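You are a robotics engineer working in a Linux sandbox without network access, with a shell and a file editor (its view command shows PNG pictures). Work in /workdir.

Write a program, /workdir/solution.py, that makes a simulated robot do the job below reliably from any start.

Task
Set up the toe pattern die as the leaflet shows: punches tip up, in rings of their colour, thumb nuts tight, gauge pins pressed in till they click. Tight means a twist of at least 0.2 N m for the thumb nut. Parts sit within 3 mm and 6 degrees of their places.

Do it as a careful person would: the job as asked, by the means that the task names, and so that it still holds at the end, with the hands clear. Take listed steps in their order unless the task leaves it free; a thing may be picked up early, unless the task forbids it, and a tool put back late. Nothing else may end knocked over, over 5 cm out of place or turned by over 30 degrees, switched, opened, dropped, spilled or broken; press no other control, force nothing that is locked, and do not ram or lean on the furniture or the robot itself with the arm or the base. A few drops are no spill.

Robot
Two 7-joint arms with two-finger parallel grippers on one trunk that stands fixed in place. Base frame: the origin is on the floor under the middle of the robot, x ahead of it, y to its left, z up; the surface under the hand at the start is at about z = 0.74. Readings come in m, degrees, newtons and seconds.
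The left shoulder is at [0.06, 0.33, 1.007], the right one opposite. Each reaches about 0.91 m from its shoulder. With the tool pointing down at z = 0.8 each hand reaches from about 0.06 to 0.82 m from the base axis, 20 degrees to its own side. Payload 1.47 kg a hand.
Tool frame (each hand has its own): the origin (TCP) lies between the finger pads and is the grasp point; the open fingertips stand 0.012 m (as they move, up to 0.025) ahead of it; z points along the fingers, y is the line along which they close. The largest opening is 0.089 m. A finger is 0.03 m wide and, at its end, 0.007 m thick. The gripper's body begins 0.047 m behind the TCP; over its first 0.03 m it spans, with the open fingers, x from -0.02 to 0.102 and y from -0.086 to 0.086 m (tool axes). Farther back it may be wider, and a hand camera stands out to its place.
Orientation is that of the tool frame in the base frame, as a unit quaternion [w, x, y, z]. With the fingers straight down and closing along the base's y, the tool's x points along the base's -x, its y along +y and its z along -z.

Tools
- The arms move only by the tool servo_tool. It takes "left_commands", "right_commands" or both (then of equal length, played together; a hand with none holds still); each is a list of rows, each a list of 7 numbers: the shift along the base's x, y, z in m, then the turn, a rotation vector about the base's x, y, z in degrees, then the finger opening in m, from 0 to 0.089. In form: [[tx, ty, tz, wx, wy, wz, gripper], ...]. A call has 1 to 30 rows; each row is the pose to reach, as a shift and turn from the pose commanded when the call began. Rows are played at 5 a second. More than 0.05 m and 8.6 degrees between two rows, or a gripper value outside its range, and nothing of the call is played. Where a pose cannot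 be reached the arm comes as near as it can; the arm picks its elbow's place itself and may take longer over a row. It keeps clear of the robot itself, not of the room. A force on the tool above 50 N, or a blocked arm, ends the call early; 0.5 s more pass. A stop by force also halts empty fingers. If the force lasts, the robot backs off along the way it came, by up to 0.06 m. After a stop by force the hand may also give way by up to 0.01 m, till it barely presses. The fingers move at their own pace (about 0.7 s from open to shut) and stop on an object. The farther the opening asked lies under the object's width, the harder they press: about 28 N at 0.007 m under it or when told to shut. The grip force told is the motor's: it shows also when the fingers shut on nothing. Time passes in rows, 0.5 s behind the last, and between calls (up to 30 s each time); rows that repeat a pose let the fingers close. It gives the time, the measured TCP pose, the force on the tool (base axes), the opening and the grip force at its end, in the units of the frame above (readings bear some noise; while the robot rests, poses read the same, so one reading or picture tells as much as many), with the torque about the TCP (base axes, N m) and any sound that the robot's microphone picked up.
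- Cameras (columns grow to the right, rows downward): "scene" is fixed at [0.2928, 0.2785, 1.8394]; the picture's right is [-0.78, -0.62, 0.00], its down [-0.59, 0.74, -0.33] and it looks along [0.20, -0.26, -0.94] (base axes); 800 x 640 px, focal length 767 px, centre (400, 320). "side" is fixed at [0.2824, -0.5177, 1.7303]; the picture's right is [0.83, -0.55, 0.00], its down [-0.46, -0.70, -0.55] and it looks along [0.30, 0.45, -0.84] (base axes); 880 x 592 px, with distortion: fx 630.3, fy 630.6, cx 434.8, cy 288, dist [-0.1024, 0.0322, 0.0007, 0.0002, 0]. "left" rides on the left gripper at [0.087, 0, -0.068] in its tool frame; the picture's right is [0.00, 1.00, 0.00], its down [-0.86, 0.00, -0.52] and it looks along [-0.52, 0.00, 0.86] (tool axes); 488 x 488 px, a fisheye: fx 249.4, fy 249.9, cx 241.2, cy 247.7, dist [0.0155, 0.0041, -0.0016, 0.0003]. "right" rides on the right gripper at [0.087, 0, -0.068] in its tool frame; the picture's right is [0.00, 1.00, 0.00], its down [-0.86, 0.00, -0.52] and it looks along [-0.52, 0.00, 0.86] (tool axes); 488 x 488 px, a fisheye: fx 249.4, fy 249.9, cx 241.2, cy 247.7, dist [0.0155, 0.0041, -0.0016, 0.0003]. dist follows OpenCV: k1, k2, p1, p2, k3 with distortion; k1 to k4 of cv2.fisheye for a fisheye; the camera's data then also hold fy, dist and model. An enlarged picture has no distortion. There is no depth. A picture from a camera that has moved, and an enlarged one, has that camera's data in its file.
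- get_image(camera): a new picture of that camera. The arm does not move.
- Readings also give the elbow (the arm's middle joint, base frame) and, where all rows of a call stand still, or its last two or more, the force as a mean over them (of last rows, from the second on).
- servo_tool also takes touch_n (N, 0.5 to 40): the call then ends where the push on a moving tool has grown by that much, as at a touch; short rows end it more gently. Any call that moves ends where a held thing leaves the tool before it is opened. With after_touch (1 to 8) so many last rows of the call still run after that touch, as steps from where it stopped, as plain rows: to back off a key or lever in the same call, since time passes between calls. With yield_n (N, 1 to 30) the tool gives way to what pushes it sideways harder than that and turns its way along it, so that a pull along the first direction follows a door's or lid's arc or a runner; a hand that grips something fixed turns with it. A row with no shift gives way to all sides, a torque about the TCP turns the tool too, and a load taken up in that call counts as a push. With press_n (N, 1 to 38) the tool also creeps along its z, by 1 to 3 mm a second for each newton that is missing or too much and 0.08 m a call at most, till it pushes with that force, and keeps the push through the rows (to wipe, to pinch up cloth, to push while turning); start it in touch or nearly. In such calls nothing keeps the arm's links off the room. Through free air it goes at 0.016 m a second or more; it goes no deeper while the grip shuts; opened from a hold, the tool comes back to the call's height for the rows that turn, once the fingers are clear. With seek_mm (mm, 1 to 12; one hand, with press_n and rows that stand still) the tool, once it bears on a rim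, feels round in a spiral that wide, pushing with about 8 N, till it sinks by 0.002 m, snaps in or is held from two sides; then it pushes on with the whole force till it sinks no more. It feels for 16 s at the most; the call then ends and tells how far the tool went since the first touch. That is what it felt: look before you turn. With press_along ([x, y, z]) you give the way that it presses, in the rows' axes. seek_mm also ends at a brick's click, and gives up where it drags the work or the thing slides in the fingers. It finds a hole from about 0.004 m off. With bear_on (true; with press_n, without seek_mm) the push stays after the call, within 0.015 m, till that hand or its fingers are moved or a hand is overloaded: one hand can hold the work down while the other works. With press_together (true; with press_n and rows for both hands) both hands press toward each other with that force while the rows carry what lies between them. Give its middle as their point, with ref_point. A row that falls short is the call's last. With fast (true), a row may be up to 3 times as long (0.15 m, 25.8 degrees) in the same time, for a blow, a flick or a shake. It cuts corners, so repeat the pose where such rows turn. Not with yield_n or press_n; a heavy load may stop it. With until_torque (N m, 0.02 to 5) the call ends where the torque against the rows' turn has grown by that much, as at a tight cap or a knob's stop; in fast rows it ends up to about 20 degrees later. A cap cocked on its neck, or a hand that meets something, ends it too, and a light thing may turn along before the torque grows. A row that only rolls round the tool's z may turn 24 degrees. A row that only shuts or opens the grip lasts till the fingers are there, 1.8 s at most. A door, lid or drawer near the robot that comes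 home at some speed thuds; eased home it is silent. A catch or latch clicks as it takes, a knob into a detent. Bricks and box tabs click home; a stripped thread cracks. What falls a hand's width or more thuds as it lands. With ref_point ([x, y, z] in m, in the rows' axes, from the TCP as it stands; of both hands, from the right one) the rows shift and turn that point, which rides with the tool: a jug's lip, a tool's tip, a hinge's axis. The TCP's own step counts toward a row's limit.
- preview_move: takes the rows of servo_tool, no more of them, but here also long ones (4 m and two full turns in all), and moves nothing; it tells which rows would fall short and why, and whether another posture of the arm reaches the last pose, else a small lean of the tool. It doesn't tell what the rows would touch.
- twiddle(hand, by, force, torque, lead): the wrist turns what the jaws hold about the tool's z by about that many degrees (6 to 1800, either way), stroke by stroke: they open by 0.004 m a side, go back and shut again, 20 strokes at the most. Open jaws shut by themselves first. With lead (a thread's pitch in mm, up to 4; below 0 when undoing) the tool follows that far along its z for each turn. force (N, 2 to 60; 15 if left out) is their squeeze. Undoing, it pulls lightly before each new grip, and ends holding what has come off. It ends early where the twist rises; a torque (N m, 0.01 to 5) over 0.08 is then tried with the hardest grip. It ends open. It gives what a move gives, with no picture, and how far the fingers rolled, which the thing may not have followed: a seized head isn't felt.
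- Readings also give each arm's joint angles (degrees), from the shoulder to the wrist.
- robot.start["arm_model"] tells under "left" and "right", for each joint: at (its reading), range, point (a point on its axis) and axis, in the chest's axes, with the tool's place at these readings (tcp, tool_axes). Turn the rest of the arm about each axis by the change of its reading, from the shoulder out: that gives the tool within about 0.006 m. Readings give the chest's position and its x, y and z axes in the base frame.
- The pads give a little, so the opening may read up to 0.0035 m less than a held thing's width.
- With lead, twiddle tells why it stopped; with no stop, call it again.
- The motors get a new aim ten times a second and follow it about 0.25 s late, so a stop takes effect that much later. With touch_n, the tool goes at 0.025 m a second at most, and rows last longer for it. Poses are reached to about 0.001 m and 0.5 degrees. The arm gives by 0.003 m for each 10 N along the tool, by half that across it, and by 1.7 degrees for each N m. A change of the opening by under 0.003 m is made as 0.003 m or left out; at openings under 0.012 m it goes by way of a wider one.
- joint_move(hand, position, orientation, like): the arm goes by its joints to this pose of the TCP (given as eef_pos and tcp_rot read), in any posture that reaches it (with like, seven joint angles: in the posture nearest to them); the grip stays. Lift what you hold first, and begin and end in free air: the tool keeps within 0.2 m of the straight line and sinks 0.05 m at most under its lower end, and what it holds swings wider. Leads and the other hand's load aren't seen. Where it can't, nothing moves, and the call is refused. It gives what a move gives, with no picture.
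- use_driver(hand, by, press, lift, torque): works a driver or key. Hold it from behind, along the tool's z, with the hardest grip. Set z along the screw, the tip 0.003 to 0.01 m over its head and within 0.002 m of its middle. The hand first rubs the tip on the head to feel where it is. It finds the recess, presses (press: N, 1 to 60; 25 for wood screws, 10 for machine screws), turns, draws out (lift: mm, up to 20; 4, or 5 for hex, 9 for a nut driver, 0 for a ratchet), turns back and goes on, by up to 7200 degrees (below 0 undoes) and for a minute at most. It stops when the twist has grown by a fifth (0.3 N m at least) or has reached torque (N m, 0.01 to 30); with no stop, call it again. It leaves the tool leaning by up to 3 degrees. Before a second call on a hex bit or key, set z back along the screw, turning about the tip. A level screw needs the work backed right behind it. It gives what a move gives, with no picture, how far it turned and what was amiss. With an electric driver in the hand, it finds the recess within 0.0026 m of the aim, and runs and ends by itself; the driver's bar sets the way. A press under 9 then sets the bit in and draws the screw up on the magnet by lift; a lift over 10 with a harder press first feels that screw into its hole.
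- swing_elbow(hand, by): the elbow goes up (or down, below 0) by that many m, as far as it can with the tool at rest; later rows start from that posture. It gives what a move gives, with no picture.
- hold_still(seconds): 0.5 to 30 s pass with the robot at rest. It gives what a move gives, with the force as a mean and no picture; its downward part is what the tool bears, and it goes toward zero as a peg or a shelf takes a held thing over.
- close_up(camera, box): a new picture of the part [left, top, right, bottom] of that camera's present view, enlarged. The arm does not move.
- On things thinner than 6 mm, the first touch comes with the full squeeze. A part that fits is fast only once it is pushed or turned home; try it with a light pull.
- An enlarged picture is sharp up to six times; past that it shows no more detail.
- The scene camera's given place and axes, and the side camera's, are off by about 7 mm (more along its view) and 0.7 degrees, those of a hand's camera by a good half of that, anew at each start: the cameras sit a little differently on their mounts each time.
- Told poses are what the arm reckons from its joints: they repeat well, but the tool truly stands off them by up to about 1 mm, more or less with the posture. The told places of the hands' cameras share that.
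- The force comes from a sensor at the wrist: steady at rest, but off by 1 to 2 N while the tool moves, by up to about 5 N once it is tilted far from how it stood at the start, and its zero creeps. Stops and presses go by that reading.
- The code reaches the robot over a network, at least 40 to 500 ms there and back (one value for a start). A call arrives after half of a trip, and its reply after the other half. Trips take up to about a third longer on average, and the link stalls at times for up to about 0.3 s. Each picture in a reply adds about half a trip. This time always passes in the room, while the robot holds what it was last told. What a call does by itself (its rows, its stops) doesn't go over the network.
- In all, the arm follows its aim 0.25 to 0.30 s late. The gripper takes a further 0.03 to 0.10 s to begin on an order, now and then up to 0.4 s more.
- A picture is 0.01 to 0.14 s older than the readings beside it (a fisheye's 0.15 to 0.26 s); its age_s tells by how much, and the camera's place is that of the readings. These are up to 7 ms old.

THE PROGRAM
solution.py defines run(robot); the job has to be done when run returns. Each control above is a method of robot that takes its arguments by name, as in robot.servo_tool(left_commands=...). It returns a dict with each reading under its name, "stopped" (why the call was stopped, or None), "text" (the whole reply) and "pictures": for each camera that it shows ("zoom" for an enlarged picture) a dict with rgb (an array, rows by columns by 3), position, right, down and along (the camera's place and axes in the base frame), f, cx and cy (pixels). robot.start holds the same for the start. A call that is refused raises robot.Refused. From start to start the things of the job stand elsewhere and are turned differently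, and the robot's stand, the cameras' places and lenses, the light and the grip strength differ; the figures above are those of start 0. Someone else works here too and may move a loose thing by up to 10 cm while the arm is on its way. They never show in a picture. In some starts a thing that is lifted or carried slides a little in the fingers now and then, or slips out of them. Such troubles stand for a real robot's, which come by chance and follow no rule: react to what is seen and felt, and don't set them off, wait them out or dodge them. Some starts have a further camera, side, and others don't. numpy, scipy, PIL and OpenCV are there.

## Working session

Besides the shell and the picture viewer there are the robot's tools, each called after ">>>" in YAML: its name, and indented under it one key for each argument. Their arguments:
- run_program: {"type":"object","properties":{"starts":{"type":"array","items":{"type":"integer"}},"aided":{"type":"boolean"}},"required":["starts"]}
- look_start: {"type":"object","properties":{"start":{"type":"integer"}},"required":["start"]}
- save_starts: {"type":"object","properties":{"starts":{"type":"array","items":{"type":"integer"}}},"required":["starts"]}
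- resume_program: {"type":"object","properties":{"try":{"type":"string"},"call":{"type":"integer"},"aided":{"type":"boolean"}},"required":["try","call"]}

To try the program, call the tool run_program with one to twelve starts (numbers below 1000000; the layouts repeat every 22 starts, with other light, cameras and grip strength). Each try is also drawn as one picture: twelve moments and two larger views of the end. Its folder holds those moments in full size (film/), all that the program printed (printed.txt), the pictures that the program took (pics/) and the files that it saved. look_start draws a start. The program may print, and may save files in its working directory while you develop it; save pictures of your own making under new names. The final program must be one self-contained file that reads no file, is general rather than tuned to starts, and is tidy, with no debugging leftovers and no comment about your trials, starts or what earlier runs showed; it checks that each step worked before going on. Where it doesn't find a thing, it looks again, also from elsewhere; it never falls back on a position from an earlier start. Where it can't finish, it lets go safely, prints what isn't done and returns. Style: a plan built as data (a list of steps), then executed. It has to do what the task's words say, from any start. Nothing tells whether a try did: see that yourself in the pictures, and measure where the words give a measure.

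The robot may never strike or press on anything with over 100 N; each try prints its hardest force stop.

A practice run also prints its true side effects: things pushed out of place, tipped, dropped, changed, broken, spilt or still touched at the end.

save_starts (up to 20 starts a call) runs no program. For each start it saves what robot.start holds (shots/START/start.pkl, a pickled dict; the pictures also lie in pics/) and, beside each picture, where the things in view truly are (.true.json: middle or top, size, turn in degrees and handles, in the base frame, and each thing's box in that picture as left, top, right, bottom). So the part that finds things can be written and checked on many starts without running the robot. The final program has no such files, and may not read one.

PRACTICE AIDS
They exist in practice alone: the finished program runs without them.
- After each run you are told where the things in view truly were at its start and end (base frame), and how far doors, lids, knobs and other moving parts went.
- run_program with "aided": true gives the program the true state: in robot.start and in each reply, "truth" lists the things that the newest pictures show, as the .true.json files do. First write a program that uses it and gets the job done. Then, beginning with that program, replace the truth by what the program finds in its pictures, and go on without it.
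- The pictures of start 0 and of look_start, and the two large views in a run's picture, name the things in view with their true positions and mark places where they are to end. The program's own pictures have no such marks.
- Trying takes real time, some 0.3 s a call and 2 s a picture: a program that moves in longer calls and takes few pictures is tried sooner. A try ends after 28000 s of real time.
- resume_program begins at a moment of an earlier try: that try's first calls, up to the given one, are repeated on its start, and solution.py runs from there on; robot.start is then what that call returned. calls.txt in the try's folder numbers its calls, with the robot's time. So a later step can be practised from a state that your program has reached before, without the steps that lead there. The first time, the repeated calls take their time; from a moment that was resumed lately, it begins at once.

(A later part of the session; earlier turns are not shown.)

>>> run_program:
  starts: [2002,2003,2004,2005,2006,2007,2008,2009,2010,2011]

```text
start 2002: the program ran to its end; ended at 1920 s after 786 calls; force stops 0; side effects: none; picture: runs/026_start2002/film.png
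truly, at the start (base frame, m): backing plate middle [0.619, 0.324, 0.762], turned -63.0 degrees; punch holder middle [0.699, 0.365, 0.769], turned -63.0 degrees; stripper plate middle [0.539, 0.283, 0.763], turned -63.0 degrees; large punch middle [0.57, -0.307, 0.765], turned -90.0 degrees; medium punch middle [0.53, -0.227, 0.765], turned -90.0 degrees; medium punch middle [0.57, -0.347, 0.765], turned -90.0 degrees; medium punch middle [0.61, -0.267, 0.765], turned -90.0 degrees; medium punch middle [0.53, -0.387, 0.765], turned -90.0 degrees; small punch middle [0.53, -0.267, 0.765], turned -90.0 degrees; small punch middle [0.53, -0.307, 0.765], turned -90.0 degrees; small punch middle [0.53, -0.347, 0.765], turned -90.0 degrees; small punch middle [0.57, -0.227, 0.765], turned -90.0 degrees; small punch middle [0.57, -0.267, 0.765], turned -90.0 degrees; small punch middle [0.57, -0.387, 0.765], turned -90.0 degrees; urethane spring middle [0.72, 0.017, 0.748], turned 61.0 degrees; urethane spring middle [0.685, -0.157, 0.748], turned 120.0 degrees
truly, at the end (base frame, m): backing plate middle [0.618, -0.01, 0.762], turned -90.0 degrees; punch holder middle [0.618, -0.01, 0.773], turned -90.0 degrees; stripper plate middle [0.617, -0.01, 0.801], turned -90.0 degrees; large punch middle [0.618, -0.01, 0.784], turned -60.0 degrees; medium punch middle [0.636, -0.01, 0.784], turned 164.0 degrees; medium punch middle [0.617, 0.027, 0.784], turned -49.0 degrees; medium punch middle [0.617, -0.049, 0.784], turned -60.0 degrees; medium punch middle [0.599, -0.01, 0.784], turned -112.0 degrees; small punch middle [0.632, 0.01, 0.784], turned -58.0 degrees; small punch middle [0.618, 0.047, 0.784], turned 0.0 degrees; small punch middle [0.617, -0.067, 0.784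], turned 170.0 degrees; small punch middle [0.603, -0.03, 0.784], turned 46.0 degrees; small punch middle [0.604, 0.01, 0.784], turned -30.0 degrees; small punch middle [0.632, -0.03, 0.784], turned 26.0 degrees; urethane spring middle [0.617, -0.092, 0.79], turned 27.0 degrees; urethane spring middle [0.617, 0.072, 0.79], turned 90.0 degrees
#98 Setback: FORCED drop of the medium punch at [612.0, -61.0, 826.0]
#110 found medium punch [603.0, -79.0, 802.0] tilt 0
#138 Setback: FORCED drop of the medium punch at [571.0, -174.0, 761.0]
#152 found medium punch [568.0, -185.0, 760.0] tilt 0
#176 Setback: FORCED drop of the medium punch at [587.0, -222.0, 804.0]
#189 found medium punch [582.0, -245.0, 778.0] tilt 0
#314 Setback: FORCED drop of the small punch at [621.0, -94.0, 837.0]
#326 found small punch [617.0, -119.0, 780.0] tilt 0
#373 Setback: the small punch is not where it should be
#397 Setback: the small punch is not where it should be
#428 Setback: the small punch is not where it should be
#460 Setback: the small punch is not where it should be
#486 Setback: FORCED drop of the small punch at [572.0, -211.0, 778.0]
#505 found small punch [571.0, -225.0, 765.0] tilt 0
#546 Setback: the spring is not where it should be
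#559 found spring [735.0, -21.0, 748.0] tilt 0
#662 Setback: FORCED drop of the gauge pin at [673.0, 35.0, 782.0]
#676 found gauge pin [696.0, 44.0, 762.0] tilt 123
#676 Setback: the hands cannot get at the gauge pin
#687 Setback: the hands cannot get at the gauge pin
#699 Setback: the hands cannot get at the gauge pin
#709 Setback: the hands cannot get at the gauge pin
#718 Setback: the hands cannot get at the gauge pin
#729 Setback: the hands cannot get at the gauge pin
#741 Setback: the hands cannot get at the gauge pin
#751 Setback: the hands cannot get at the gauge pin
#760 Setback: the hands cannot get at the gauge pin
#771 Setback: the hands cannot get at the gauge pin
#783 Setback: the hands cannot get at the gauge pin
#783 Giving up: new attempts do not help
#786 ENDED at step 18 t=1920

start 2003: the program ran to its end; ended at 1551 s after 1000 calls; force stops 0; side effects: none; picture: runs/026_start2003/film.png
truly, at the start (base frame, m): backing plate middle [0.688, 0.283, 0.762], turned -100.0 degrees; punch holder middle [0.776, 0.267, 0.769], turned -100.0 degrees; stripper plate middle [0.599, 0.299, 0.763], turned -100.0 degrees; large punch middle [0.622, -0.311, 0.765], turned -90.0 degrees; medium punch middle [0.581, -0.231, 0.765], turned -90.0 degrees; medium punch middle [0.622, -0.351, 0.765], turned -90.0 degrees; medium punch middle [0.661, -0.27, 0.765], turned -90.0 degrees; medium punch middle [0.582, -0.391, 0.765], turned -90.0 degrees; small punch middle [0.581, -0.271, 0.765], turned -90.0 degrees; small punch middle [0.582, -0.311, 0.765], turned -90.0 degrees; small punch middle [0.582, -0.351, 0.765], turned -90.0 degrees; small punch middle [0.621, -0.231, 0.765], turned -90.0 degrees; small punch middle [0.621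, -0.271, 0.765], turned -90.0 degrees; small punch middle [0.622, -0.391, 0.765], turned -90.0 degrees; urethane spring middle [0.427, -0.242, 0.748], turned -50.0 degrees; urethane spring middle [0.709, -0.44, 0.748], turned -103.0 degrees
truly, at the end (base frame, m): backing plate middle [0.667, -0.06, 0.762], turned 90.0 degrees; punch holder middle [0.666, -0.06, 0.773], turned 90.0 degrees; stripper plate middle [0.599, 0.299, 0.763], turned -100.0 degrees; large punch middle [0.666, -0.06, 0.784], turned -137.0 degrees; medium punch middle [0.685, -0.06, 0.784], turned -90.0 degrees; medium punch middle [0.666, -0.022, 0.784], turned -59.0 degrees; medium punch middle [0.666, -0.098, 0.784], turned -42.0 degrees; medium punch middle [0.647, -0.06, 0.784], turned -75.0 degrees; small punch middle [0.581, -0.267, 0.765], turned -90.0 degrees; small punch middle [0.58, -0.307, 0.765], turned -90.0 degrees; small punch middle [0.605, -0.188, 0.744], turned -98.0 degrees; small punch middle [0.667, -0.003, 0.784], turned -23.0 degrees; small punch middle [0.62, -0.267, 0.765], turned -91.0 degrees; small punch middle [0.618, -0.387, 0.765], turned -91.0 degrees; urethane spring middle [0.427, -0.242, 0.748], turned -50.0 degrees; urethane spring middle [0.709, -0.44, 0.748], turned -103.0 degrees
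#101 Setback: FORCED drop of the large punch at [643.0, -196.0, 805.0]
#114 found large punch [636.0, -219.0, 778.0] tilt 0
#201 Setback: FORCED drop of the medium punch at [667.0, -97.0, 802.0]
#214 found medium punch [666.0, -106.0, 802.0] tilt 0
#240 Setback: FORCED drop of the small punch at [620.0, -201.0, 805.0]
#253 found small punch [606.0, -186.0, 744.0] tilt 90
#494 Setback: the small punch could not be brought to its place
#574 Setback: the small punch does not go in
#813 Setback: the small punch slipped out of the fingers
#827 found small punch [581.0, -226.0, 765.0] tilt 0
#844 Setback: the hands cannot get at the small punch
#859 Setback: the hands cannot get at the small punch
#872 Setback: the hands cannot get at the small punch
#885 Setback: the hands cannot get at the small punch
#903 Setback: the hands cannot get at the small punch
#915 Setback: the hands cannot get at the small punch
#928 Setback: the hands cannot get at the small punch
#941 Setback: the hands cannot get at the small punch
#959 Setback: the hands cannot get at the small punch
#971 Setback: the hands cannot get at the small punch
#984 Setback: the hands cannot get at the small punch
#997 Setback: the hands cannot get at the small punch
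#997 Giving up: new attempts do not help
#1000 ENDED at step 8 t=1550

start 2004: the program ran to its end; ended at 501 s after 289 calls; force stops 0; side effects: none; picture: runs/026_start2004/film.png
truly, at the start (base frame, m): backing plate middle [0.545, 0.348, 0.762], turned -76.0 degrees; punch holder middle [0.633, 0.37, 0.769], turned -76.0 degrees; stripper plate middle [0.458, 0.326, 0.763], turned -76.0 degrees; large punch middle [0.556, -0.178, 0.765], turned -87.0 degrees; medium punch middle [0.512, -0.1, 0.765], turned -87.0 degrees; medium punch middle [0.559, -0.218, 0.765], turned -87.0 degrees; medium punch middle [0.594, -0.136, 0.765], turned -87.0 degrees; medium punch middle [0.521, -0.26, 0.765], turned -87.0 degrees; small punch middle [0.514, -0.14, 0.765], turned -87.0 degrees; small punch middle [0.517, -0.18, 0.765], turned -87.0 degrees; small punch middle [0.519, -0.22, 0.765], turned -87.0 degrees; small punch middle [0.552, -0.098, 0.765], turned -87.0 degrees; small punch middle [0.554, -0.138, 0.765], turned -87.0 degrees; small punch middle [0.561, -0.258, 0.765], turned -87.0 degrees; urethane spring middle [0.722, 0.212, 0.748], turned 119.0 degrees; urethane spring middle [0.428, 0.11, 0.748], turned -137.0 degrees
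truly, at the end (base frame, m): backing plate middle [0.617, 0.09, 0.762], turned -90.0 degrees; punch holder middle [0.617, 0.09, 0.773], turned -90.0 degrees; stripper plate middle [0.458, 0.326, 0.763], turned -76.0 degrees; large punch middle [0.616, 0.09, 0.784], turned -75.0 degrees; medium punch middle [0.636, 0.089, 0.784], turned -104.0 degrees; medium punch middle [0.617, 0.128, 0.784], turned -59.0 degrees; medium punch middle [0.617, 0.052, 0.784], turned -44.0 degrees; medium punch middle [0.597, 0.09, 0.784], turned -60.0 degrees; small punch middle [0.514, -0.139, 0.765], turned -87.0 degrees; small punch middle [0.516, -0.179, 0.765], turned -87.0 degrees; small punch middle [0.519, -0.219, 0.765], turned -87.0 degrees; small punch middle [0.481, -0.022, 0.744], turned -62.0 degrees; small punch middle [0.554, -0.137, 0.765], turned -87.0 degrees; small punch middle [0.561, -0.257, 0.765], turned -87.0 degrees; urethane spring middle [0.722, 0.212, 0.748], turned 119.0 degrees; urethane spring middle [0.428, 0.11, 0.748], turned -137.0 degrees
#161 Setback: FORCED drop of the medium punch at [615.0, 34.0, 831.0]
#177 found medium punch [610.0, 20.0, 802.0] tilt 0
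#201 Setback: FORCED drop of the small punch at [560.0, -61.0, 779.0]
#216 found small punch [555.0, -55.0, 744.0] tilt 90
#238 Setback: the small punch slipped out of the fingers
#249 Setback: the right arm was stopped: out of reach
#252 Setback: the right arm was stopped: out of reach
#255 Setback: the right arm was stopped: out of reach
#258 Setback: the right arm was stopped: out of reach
#266 Setback: the right arm was stopped: out of reach
#269 Setback: the right arm was stopped: out of reach
#272 Setback: the right arm was stopped: out of reach
#275 Setback: the right arm was stopped: out of reach
#283 Setback: the right arm was stopped: out of reach
#286 Setback: the right arm was stopped: out of reach
#286 Giving up: new attempts do not help
#289 ENDED at step 7 t=501

start 2005: the program ran to its end; ended at 358 s after 193 calls; force stops 0; side effects: none; picture: runs/026_start2005/film.png
truly, at the start (base frame, m): backing plate middle [0.754, 0.373, 0.762], turned -79.0 degrees; punch holder middle [0.842, 0.391, 0.769], turned -79.0 degrees; stripper plate middle [0.665, 0.356, 0.763], turned -79.0 degrees; large punch middle [0.565, -0.202, 0.765], turned -84.0 degrees; medium punch middle [0.518, -0.126, 0.765], turned -84.0 degrees; medium punch middle [0.569, -0.242, 0.765], turned -84.0 degrees; medium punch middle [0.601, -0.158, 0.765], turned -84.0 degrees; medium punch middle [0.533, -0.285, 0.765], turned -84.0 degrees; small punch middle [0.521, -0.166, 0.765], turned -84.0 degrees; small punch middle [0.525, -0.206, 0.765], turned -84.0 degrees; small punch middle [0.529, -0.246, 0.765], turned -84.0 degrees; small punch middle [0.557, -0.122, 0.765], turned -84.0 degrees; small punch middle [0.561, -0.162, 0.765], turned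 -84.0 degrees; small punch middle [0.573, -0.282, 0.765], turned -84.0 degrees; urethane spring middle [0.702, -0.385, 0.748], turned -83.0 degrees; urethane spring middle [0.627, -0.371, 0.748], turned -36.0 degrees
truly, at the end (base frame, m): backing plate middle [0.731, 0.33, 0.759], turned -83.0 degrees; punch holder middle [0.842, 0.391, 0.769], turned -79.0 degrees; stripper plate middle [0.663, 0.356, 0.763], turned -81.0 degrees; large punch middle [0.565, -0.202, 0.765], turned -84.0 degrees; medium punch middle [0.518, -0.126, 0.765], turned -84.0 degrees; medium punch middle [0.569, -0.242, 0.765], turned -84.0 degrees; medium punch middle [0.601, -0.158, 0.765], turned -84.0 degrees; medium punch middle [0.533, -0.285, 0.765], turned -84.0 degrees; small punch middle [0.521, -0.166, 0.765], turned -84.0 degrees; small punch middle [0.525, -0.206, 0.765], turned -84.0 degrees; small punch middle [0.529, -0.246, 0.765], turned -84.0 degrees; small punch middle [0.557, -0.122, 0.765], turned -84.0 degrees; small punch middle [0.561, -0.162, 0.765], turned -84.0 degrees; small punch middle [0.573, -0.282, 0.765], turned -84.0 degrees; urethane spring middle [0.702, -0.385, 0.748], turned -83.0 degrees; urethane spring middle [0.627, -0.371, 0.748], turned -36.0 degrees
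#44 Setback: FORCED drop of the backing plate at [737.0, 311.0, 790.0]
#58 found backing plate [743.0, 333.0, 759.0] tilt 8
#63 Setback: the fingers missed the backing plate
#77 found backing plate [732.0, 330.0, 764.0] tilt 4
#77 Setback: the hands cannot get at the backing plate
#90 Setback: the hands cannot get at the backing plate
#103 Setback: the hands cannot get at the backing plate
#114 Setback: the hands cannot get at the backing plate
#127 Setback: the hands cannot get at the backing plate
#140 Setback: the hands cannot get at the backing plate
#153 Setback: the hands cannot get at the backing plate
#164 Setback: the hands cannot get at the backing plate
#177 Setback: the hands cannot get at the backing plate
#190 Setback: the hands cannot get at the backing plate
#190 Giving up: new attempts do not help
#193 ENDED at step 0 t=358

start 2006: the program ran to its end; ended at 2374 s after 1026 calls; force stops 1, the hardest at 50 N; side effects: none; picture: runs/026_start2006/film.png
truly, at the start (base frame, m): backing plate middle [0.523, 0.196, 0.762], turned -97.0 degrees; punch holder middle [0.612, 0.185, 0.769], turned -97.0 degrees; stripper plate middle [0.434, 0.206, 0.763], turned -97.0 degrees; large punch middle [0.548, -0.326, 0.765], turned -94.0 degrees; medium punch middle [0.515, -0.243, 0.765], turned -94.0 degrees; medium punch middle [0.545, -0.365, 0.765], turned -94.0 degrees; medium punch middle [0.591, -0.289, 0.765], turned -94.0 degrees; medium punch middle [0.502, -0.402, 0.765], turned -94.0 degrees; small punch middle [0.512, -0.283, 0.765], turned -94.0 degrees; small punch middle [0.509, -0.322, 0.765], turned -94.0 degrees; small punch middle [0.506, -0.362, 0.765], turned -94.0 degrees; small punch middle [0.555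, -0.246, 0.765], turned -94.0 degrees; small punch middle [0.552, -0.286, 0.765], turned -94.0 degrees; small punch middle [0.542, -0.405, 0.765], turned -94.0 degrees; urethane spring middle [0.714, -0.38, 0.748], turned 38.0 degrees; urethane spring middle [0.702, -0.506, 0.748], turned 34.0 degrees
truly, at the end (base frame, m): backing plate middle [0.617, -0.06, 0.762], turned -90.0 degrees; punch holder middle [0.617, -0.06, 0.773], turned -90.0 degrees; stripper plate middle [0.434, 0.206, 0.763], turned -97.0 degrees; large punch middle [0.617, -0.06, 0.784], turned -60.0 degrees; medium punch middle [0.598, -0.061, 0.784], turned -91.0 degrees; medium punch middle [0.617, -0.023, 0.784], turned -71.0 degrees; medium punch middle [0.618, -0.099, 0.784], turned -47.0 degrees; medium punch middle [0.636, -0.06, 0.784], turned -58.0 degrees; small punch middle [0.499, -0.06, 0.744], turned -180.0 degrees; small punch middle [0.617, -0.117, 0.784], turned 170.0 degrees; small punch middle [0.617, -0.004, 0.784], turned -39.0 degrees; small punch middle [0.546, -0.328, 0.765], turned -82.0 degrees; small punch middle [0.55, -0.289, 0.765], turned -99.0 degrees; small punch middle [0.539, -0.407, 0.765], turned -107.0 degrees; urethane spring middle [0.714, -0.38, 0.748], turned 38.0 degrees; urethane spring middle [0.702, -0.506, 0.748], turned 34.0 degrees
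#81 Setback: FORCED drop of the large punch at [574.0, -230.0, 805.0]
#94 found large punch [547.0, -260.0, 762.0] tilt 90
#128 Setback: the fingers missed the large punch
#142 found large punch [557.0, -238.0, 762.0] tilt 90
#147 Setback: the right arm was stopped: stopped in row 3 (right hand): the force on the tool passed its limit at 50 N (the readings are from after the stop); the commanded pose is now the measured one
#169 Setback: the fingers missed the large punch
#170 Setback: the right arm was stopped: stopped in row 2 (right hand): the held thing left the tool; the commanded pose is now the measured one
#184 found large punch [563.0, -235.0, 762.0] tilt 90
#299 Setback: FORCED drop of the medium punch at [618.0, -100.0, 802.0]
#312 found medium punch [616.0, -111.0, 802.0] tilt 0
#338 Setback: FORCED drop of the small punch at [526.0, -292.0, 805.0]
#351 found small punch [518.0, -315.0, 778.0] tilt 0
#377 Setback: FORCED drop of the small punch at [612.0, -129.0, 837.0]
#394 found small punch [597.0, -178.0, 764.0] tilt 90
#418 Setback: the small punch is not where it should be
#471 Setback: the small punch is not where it should be
#500 Setback: the small punch is not where it should be
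#646 Setback: the right arm was stopped: out of reach
#908 found small punch [794.0, -40.0, 744.0] tilt 90
#908 Setback: the hands cannot get at the small punch
#925 Setback: the fingers met something beside the small punch
#941 Setback: the hands cannot get at the small punch
#958 Setback: the hands cannot get at the small punch
#972 Setback: the hands cannot get at the small punch
#985 Setback: the hands cannot get at the small punch
#996 Setback: the hands cannot get at the small punch
#1009 Setback: the hands cannot get at the small punch
#1023 Setback: the hands cannot get at the small punch
#1023 Giving up: new attempts do not help
#1026 ENDED at step 9 t=2374

start 2007: the program ran to its end; ended at 1601 s after 758 calls; force stops 0; side effects: none; picture: runs/026_start2007/film.png
truly, at the start (base frame, m): backing plate middle [0.578, 0.304, 0.762], turned -69.0 degrees; punch holder middle [0.661, 0.337, 0.769], turned -69.0 degrees; stripper plate middle [0.494, 0.271, 0.763], turned -69.0 degrees; large punch middle [0.622, -0.3, 0.765], turned -90.0 degrees; medium punch middle [0.582, -0.22, 0.765], turned -90.0 degrees; medium punch middle [0.622, -0.34, 0.765], turned -90.0 degrees; medium punch middle [0.662, -0.26, 0.765], turned -90.0 degrees; medium punch middle [0.582, -0.38, 0.765], turned -90.0 degrees; small punch middle [0.582, -0.26, 0.765], turned -90.0 degrees; small punch middle [0.582, -0.3, 0.765], turned -90.0 degrees; small punch middle [0.582, -0.34, 0.765], turned -90.0 degrees; small punch middle [0.622, -0.22, 0.765], turned -90.0 degrees; small punch middle [0.622, -0.26, 0.765], turned -90.0 degrees; small punch middle [0.622, -0.38, 0.765], turned -90.0 degrees; urethane spring middle [0.743, -0.176,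 0.748], turned 121.0 degrees; urethane spring middle [0.851, -0.249, 0.748], turned -76.0 degrees
truly, at the end (base frame, m): backing plate middle [0.667, -0.01, 0.762], turned -90.0 degrees; punch holder middle [0.667, -0.01, 0.773], turned -90.0 degrees; stripper plate middle [0.667, -0.01, 0.801], turned -90.0 degrees; large punch middle [0.667, -0.01, 0.784], turned -60.0 degrees; medium punch middle [0.649, -0.01, 0.784], turned -137.0 degrees; medium punch middle [0.668, 0.028, 0.784], turned -59.0 degrees; medium punch middle [0.668, -0.048, 0.784], turned -149.0 degrees; medium punch middle [0.687, -0.01, 0.784], turned -105.0 degrees; small punch middle [0.682, 0.01, 0.784], turned -59.0 degrees; small punch middle [0.668, -0.067, 0.784], turned 151.0 degrees; small punch middle [0.667, 0.047, 0.784], turned -27.0 degrees; small punch middle [0.653, 0.009, 0.784], turned -29.0 degrees; small punch middle [0.653, -0.03, 0.784], turned -51.0 degrees; small punch middle [0.682, -0.03, 0.784], turned -15.0 degrees; urethane spring middle [0.667, 0.071, 0.79], turned 166.0 degrees; urethane spring middle [0.666, -0.092, 0.79], turned -34.0 degrees
#63 Setback: FORCED drop of the punch holder at [665.0, 26.0, 837.0]
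#76 found punch holder [678.0, 35.0, 806.0] tilt 21
#119 Setback: FORCED drop of the medium punch at [635.0, -111.0, 813.0]
#132 found medium punch [626.0, -98.0, 764.0] tilt 90
#201 Setback: FORCED drop of the medium punch at [646.0, -11.0, 804.0]
#214 found medium punch [642.0, -22.0, 802.0] tilt 0
#258 Setback: FORCED drop of the medium punch at [660.0, -254.0, 815.0]
#271 found medium punch [659.0, -261.0, 765.0] tilt 0
#297 Setback: FORCED drop of the small punch at [599.0, -253.0, 798.0]
#310 found small punch [592.0, -272.0, 778.0] tilt 0
#335 Setback: FORCED drop of the small punch at [606.0, -230.0, 805.0]
#348 found small punch [597.0, -248.0, 778.0] tilt 0
#461 Setback: FORCED drop of the spring at [748.0, -163.0, 780.0]
#475 found spring [758.0, -157.0, 748.0] tilt 0
#519 Setback: FORCED drop of the thumb nut at [650.0, 38.0, 838.0]
#628 Setback: FORCED drop of the gauge pin at [681.0, -162.0, 781.0]
#641 found gauge pin [694.0, -171.0, 747.0] tilt 89
#641 Setback: the hands cannot get at the gauge pin
#652 Setback: the hands cannot get at the gauge pin
#665 Setback: the hands cannot get at the gauge pin
#675 Setback: the hands cannot get at the gauge pin
#686 Setback: the hands cannot get at the gauge pin
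#697 Setback: the hands cannot get at the gauge pin
#710 Setback: the hands cannot get at the gauge pin
#720 Setback: the hands cannot get at the gauge pin
#731 Setback: the hands cannot get at the gauge pin
#742 Setback: the hands cannot get at the gauge pin
#755 Setback: the hands cannot get at the gauge pin
#755 Giving up: new attempts do not help
#758 ENDED at step 19 t=1601

start 2008: the program ran to its end; ended at 778 s after 421 calls; force stops 0; side effects: none; picture: runs/026_start2008/film.png
truly, at the start (base frame, m): backing plate middle [0.563, 0.224, 0.762], turned -68.0 degrees; punch holder middle [0.647, 0.258, 0.769], turned -68.0 degrees; stripper plate middle [0.48, 0.191, 0.763], turned -68.0 degrees; large punch middle [0.597, -0.378, 0.765], turned -99.0 degrees; medium punch middle [0.569, -0.293, 0.765], turned -99.0 degrees; medium punch middle [0.591, -0.418, 0.765], turned -99.0 degrees; medium punch middle [0.643, -0.344, 0.765], turned -99.0 degrees; medium punch middle [0.546, -0.451, 0.765], turned -99.0 degrees; small punch middle [0.563, -0.332, 0.765], turned -99.0 degrees; small punch middle [0.557, -0.372, 0.765], turned -99.0 degrees; small punch middle [0.551, -0.412, 0.765], turned -99.0 degrees; small punch middle [0.609, -0.299, 0.765], turned -99.0 degrees; small punch middle [0.603, -0.338, 0.765], turned -99.0 degrees; small punch middle [0.585, -0.457, 0.765], turned -99.0 degrees; urethane spring middle [0.407, -0.228, 0.748], turned 48.0 degrees; urethane spring middle [0.69, -0.624, 0.748], turned 167.0 degrees
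truly, at the end (base frame, m): backing plate middle [0.617, -0.11, 0.762], turned -90.0 degrees; punch holder middle [0.617, -0.111, 0.773], turned -90.0 degrees; stripper plate middle [0.48, 0.191, 0.763], turned -68.0 degrees; large punch middle [0.617, -0.111, 0.784], turned -76.0 degrees; medium punch middle [0.636, -0.111, 0.784], turned -90.0 degrees; medium punch middle [0.617, -0.073, 0.784], turned -44.0 degrees; medium punch middle [0.617, -0.149, 0.784], turned -75.0 degrees; medium punch middle [0.598, -0.111, 0.784], turned 9.0 degrees; small punch middle [0.563, -0.333, 0.765], turned -99.0 degrees; small punch middle [0.557, -0.372, 0.765], turned -99.0 degrees; small punch middle [0.586, -0.255, 0.744], turned 9.0 degrees; small punch middle [0.596, -0.379, 0.765], turned -113.0 degrees; small punch middle [0.603, -0.339, 0.765], turned -99.0 degrees; small punch middle [0.585, -0.457, 0.765], turned -99.0 degrees; urethane spring middle [0.407, -0.228, 0.748], turned 48.0 degrees; urethane spring middle [0.69, -0.624, 0.748], turned 167.0 degrees
#64 Setback: FORCED drop of the punch holder at [635.0, 106.0, 784.0]
#78 found punch holder [642.0, 130.0, 764.0] tilt 8
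#140 Setback: FORCED drop of the medium punch at [560.0, -363.0, 806.0]
#153 found medium punch [554.0, -390.0, 778.0] tilt 0
#179 Setback: FORCED drop of the medium punch at [610.0, -163.0, 823.0]
#192 found medium punch [608.0, -173.0, 802.0] tilt 0
#234 Setback: FORCED drop of the small punch at [586.0, -220.0, 808.0]
#247 found small punch [588.0, -254.0, 755.0] tilt 122
#252 Setback: the fingers missed the small punch
#271 found small punch [588.0, -255.0, 752.0] tilt 118
#277 Setback: the fingers missed the small punch
#296 found small punch [587.0, -260.0, 748.0] tilt 66
#312 Setback: the hands cannot get at the small punch
#326 Setback: the hands cannot get at the small punch
#337 Setback: the hands cannot get at the small punch
#350 Setback: the hands cannot get at the small punch
#364 Setback: the hands cannot get at the small punch
#381 Setback: the hands cannot get at the small punch
#392 Setback: the hands cannot get at the small punch
#405 Setback: the hands cannot get at the small punch
#418 Setback: the hands cannot get at the small punch
#418 Giving up: new attempts do not help
#421 ENDED at step 7 t=778

start 2009: the program ran to its end; ended at 1429 s after 708 calls; force stops 0; side effects: none; picture: runs/026_start2009/film.png
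truly, at the start (base frame, m): backing plate middle [0.558, 0.167, 0.762], turned -79.0 degrees; punch holder middle [0.647, 0.184, 0.769], turned -79.0 degrees; stripper plate middle [0.47, 0.15, 0.763], turned -79.0 degrees; large punch middle [0.607, -0.387, 0.765], turned -94.0 degrees; medium punch middle [0.573, -0.305, 0.765], turned -94.0 degrees; medium punch middle [0.605, -0.427, 0.765], turned -94.0 degrees; medium punch middle [0.65, -0.35, 0.765], turned -94.0 degrees; medium punch middle [0.562, -0.464, 0.765], turned -94.0 degrees; small punch middle [0.57, -0.345, 0.765], turned -94.0 degrees; small punch middle [0.567, -0.384, 0.765], turned -94.0 degrees; small punch middle [0.565, -0.424, 0.765], turned -94.0 degrees; small punch middle [0.613, -0.307, 0.765], turned -94.0 degrees; small punch middle [0.61, -0.347, 0.765], turned -94.0 degrees; small punch middle [0.602, -0.467, 0.765], turned -94.0 degrees; urethane spring middle [0.758, -0.161, 0.748], turned 161.0 degrees; urethane spring middle [0.777, -0.32, 0.748], turned 54.0 degrees
truly, at the end (base frame, m): backing plate middle [0.667, -0.11, 0.762], turned -90.0 degrees; punch holder middle [0.667, -0.11, 0.773], turned -90.0 degrees; stripper plate middle [0.47, 0.15, 0.763], turned -79.0 degrees; large punch middle [0.667, -0.11, 0.784], turned -76.0 degrees; medium punch middle [0.648, -0.11, 0.784], turned -75.0 degrees; medium punch middle [0.668, -0.073, 0.784], turned -151.0 degrees; medium punch middle [0.667, -0.148, 0.784], turned -75.0 degrees; medium punch middle [0.686, -0.11, 0.784], turned -79.0 degrees; small punch middle [0.667, -0.053, 0.784], turned 180.0 degrees; small punch middle [0.619, -0.149, 0.764], turned -84.0 degrees; small punch middle [0.667, -0.167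, 0.784], turned -1.0 degrees; small punch middle [0.653, -0.091, 0.784], turned 4.0 degrees; small punch middle [0.681, -0.09, 0.784], turned -57.0 degrees; small punch middle [0.681, -0.131, 0.784], turned -1.0 degrees; urethane spring middle [0.758, -0.161, 0.748], turned 161.0 degrees; urethane spring middle [0.777, -0.32, 0.748], turned 54.0 degrees
#101 Setback: FORCED drop of the medium punch at [684.0, -111.0, 804.0]
#114 found medium punch [686.0, -110.0, 784.0] tilt 0
#139 Setback: FORCED drop of the medium punch at [615.0, -364.0, 805.0]
#152 found medium punch [634.0, -373.0, 762.0] tilt 90
#162 Setback: the right arm was stopped: stopped in row 4 (right hand): the arm was blocked (forearm on something outside); the commanded pose is now the measured one
#229 Setback: FORCED drop of the small punch at [641.0, -140.0, 821.0]
#338 Setback: FORCED drop of the small punch at [652.0, -90.0, 804.0]
#351 found small punch [652.0, -91.0, 784.0] tilt 0
#360 Setback: the small punch is not where it should be
#384 Setback: the small punch is not where it should be
#421 Setback: the small punch is not where it should be
#452 Setback: the small punch is not where it should be
#484 Setback: the small punch is not where it should be
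#518 Setback: the small punch is not where it should be
#550 Setback: the small punch is not where it should be
#581 Setback: the small punch is not where it should be
#608 Setback: the small punch is not where it should be
#642 Setback: the small punch is not where it should be
#674 Setback: the small punch is not where it should be
#705 Setback: the small punch is not where it should be
#705 Giving up: new attempts do not help
#708 ENDED at step 12 t=1429

start 2010: the program ran to its end; ended at 1661 s after 871 calls; force stops 0; side effects: none; picture: runs/026_start2010/film.png
truly, at the start (base frame, m): backing plate middle [0.568, 0.242, 0.762], turned -65.0 degrees; punch holder middle [0.65, 0.28, 0.769], turned -65.0 degrees; stripper plate middle [0.486, 0.205, 0.763], turned -65.0 degrees; large punch middle [0.516, -0.384, 0.765], turned -106.0 degrees; medium punch middle [0.5, -0.296, 0.765], turned -106.0 degrees; medium punch middle [0.505, -0.423, 0.765], turned -106.0 degrees; medium punch middle [0.566, -0.357, 0.765], turned -106.0 degrees; medium punch middle [0.455, -0.45, 0.765], turned -106.0 degrees; small punch middle [0.489, -0.335, 0.765], turned -106.0 degrees; small punch middle [0.478, -0.373, 0.765], turned -106.0 degrees; small punch middle [0.466, -0.411, 0.765], turned -106.0 degrees; small punch middle [0.538, -0.307, 0.765], turned -106.0 degrees; small punch middle [0.527, -0.346, 0.765], turned -106.0 degrees; small punch middle [0.494, -0.461, 0.765], turned -106.0 degrees; urethane spring middle [0.543, -0.155, 0.748], turned 118.0 degrees; urethane spring middle [0.776, -0.391, 0.748], turned 137.0 degrees
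truly, at the end (base frame, m): backing plate middle [0.618, -0.06, 0.762], turned -90.0 degrees; punch holder middle [0.617, -0.061, 0.773], turned -90.0 degrees; stripper plate middle [0.486, 0.205, 0.763], turned -65.0 degrees; large punch middle [0.617, -0.061, 0.784], turned -92.0 degrees; medium punch middle [0.598, -0.06, 0.784], turned -121.0 degrees; medium punch middle [0.616, -0.023, 0.784], turned -60.0 degrees; medium punch middle [0.616, -0.099, 0.784], turned -74.0 degrees; medium punch middle [0.636, -0.06, 0.784], turned -60.0 degrees; small punch middle [0.617, -0.004, 0.784], turned -14.0 degrees; small punch middle [0.617, -0.117, 0.784], turned -14.0 degrees; small punch middle [0.598, -0.242, 0.744], turned 178.0 degrees; small punch middle [0.603, -0.04, 0.784], turned -44.0 degrees; small punch middle [0.63, -0.081, 0.784], turned -29.0 degrees; small punch middle [0.631, -0.041, 0.784], turned -59.0 degrees; urethane spring middle [0.543, -0.155, 0.748], turned 118.0 degrees; urethane spring middle [0.776, -0.391, 0.748], turned 137.0 degrees
#83 Setback: FORCED drop of the large punch at [581.0, -180.0, 802.0]
#96 found large punch [575.0, -190.0, 760.0] tilt 0
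#140 Setback: FORCED drop of the medium punch at [519.0, -254.0, 769.0]
#154 found medium punch [511.0, -270.0, 760.0] tilt 0
#240 Setback: FORCED drop of the small punch at [601.0, -151.0, 838.0]
#325 Setback: the small punch is not where it should be
#354 Setback: the small punch is not where it should be
#391 Setback: the small punch is not where it should be
#422 Setback: the small punch is not where it should be
#458 Setback: the small punch is not where it should be
#505 Setback: the small punch is not where it should be
#539 Setback: the small punch is not where it should be
#576 Setback: the small punch is not where it should be
#607 Setback: the small punch is not where it should be
#638 Setback: the small punch is not where it should be
#672 Setback: the small punch is not where it should be
#704 Setback: the small punch is not where it should be
#735 Setback: the small punch is not where it should be
#766 Setback: the small punch is not where it should be
#800 Setback: the small punch is not where it should be
#832 Setback: the small punch is not where it should be
#868 Setback: the small punch is not where it should be
#868 Giving up: new attempts do not help
#871 ENDED at step 12 t=1660

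start 2011: the program ran to its end; ended at 1486 s after 644 calls; force stops 0; side effects: none; picture: runs/026_start2011/film.png
truly, at the start (base frame, m): backing plate middle [0.568, 0.304, 0.762], turned -81.0 degrees; punch holder middle [0.657, 0.318, 0.769], turned -81.0 degrees; stripper plate middle [0.48, 0.29, 0.763], turned -81.0 degrees; large punch middle [0.643, -0.314, 0.765], turned -121.0 degrees; medium punch middle [0.65, -0.225, 0.765], turned -121.0 degrees; medium punch middle [0.623, -0.348, 0.765], turned -121.0 degrees; medium punch middle [0.698, -0.3, 0.765], turned -121.0 degrees; medium punch middle [0.568, -0.362, 0.765], turned -121.0 degrees; small punch middle [0.629, -0.259, 0.765], turned -121.0 degrees; small punch middle [0.609, -0.293, 0.765], turned -121.0 degrees; small punch middle [0.588, -0.328, 0.765], turned -121.0 degrees; small punch middle [0.684, -0.245, 0.765], turned -121.0 degrees; small punch middle [0.664, -0.28, 0.765], turned -121.0 degrees; small punch middle [0.602, -0.383, 0.765], turned -121.0 degrees; urethane spring middle [0.494, -0.067, 0.748], turned 129.0 degrees; urethane spring middle [0.502, -0.153, 0.748], turned -150.0 degrees
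truly, at the end (base frame, m): backing plate middle [0.617, -0.01, 0.762], turned -90.0 degrees; punch holder middle [0.617, -0.01, 0.773], turned 90.0 degrees; stripper plate middle [0.48, 0.29, 0.763], turned -81.0 degrees; large punch middle [0.617, -0.01, 0.784], turned -91.0 degrees; medium punch middle [0.617, 0.029, 0.784], turned -105.0 degrees; medium punch middle [0.598, -0.01, 0.784], turned -91.0 degrees; medium punch middle [0.65, -0.224, 0.765], turned -125.0 degrees; medium punch middle [0.636, -0.01, 0.784], turned -90.0 degrees; small punch middle [0.629, -0.259, 0.765], turned -121.0 degrees; small punch middle [0.609, -0.293, 0.765], turned -121.0 degrees; small punch middle [0.588, -0.328, 0.765], turned -121.0 degrees; small punch middle [0.684, -0.246, 0.765], turned -121.0 degrees; small punch middle [0.663, -0.28, 0.765], turned -121.0 degrees; small punch middle [0.602, -0.382, 0.765], turned -121.0 degrees; urethane spring middle [0.494, -0.067, 0.748], turned 129.0 degrees; urethane spring middle [0.502, -0.153, 0.748], turned -150.0 degrees
#41 Setback: the backing plate slipped out of the fingers
#55 found backing plate [567.0, 303.0, 762.0] tilt 0
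#64 Setback: FORCED drop of the backing plate at [609.0, 40.0, 841.0]
#77 found backing plate [550.0, 20.0, 761.0] tilt 11
#102 Setback: FORCED drop of the punch holder at [627.0, 66.0, 837.0]
#119 Setback: the hands cannot get at the punch holder
#137 Setback: the fingers met something beside the punch holder
#155 Setback: the hands cannot get at the punch holder
#173 Setback: the fingers met something beside the punch holder
#290 Setback: FORCED drop of the medium punch at [680.0, -240.0, 779.0]
#304 found medium punch [668.0, -237.0, 762.0] tilt 90
#339 Setback: the medium punch is not where it should be
#343 Setback: the right arm was stopped: out of reach
#346 Setback: the right arm was stopped: out of reach
#349 Setback: the right arm was stopped: out of reach
#364 found medium punch [651.0, -224.0, 766.0] tilt 0
#367 Setback: no medium punch is in sight
#578 found medium punch [682.0, 262.0, 751.0] tilt 90
#578 Setback: the hands cannot get at the medium punch
#591 Setback: the hands cannot get at the medium punch
#604 Setback: the hands cannot get at the medium punch
#615 Setback: the hands cannot get at the medium punch
#628 Setback: the hands cannot get at the medium punch
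#641 Setback: the hands cannot get at the medium punch
#641 Giving up: new attempts do not help
#644 ENDED at step 6 t=1486
```

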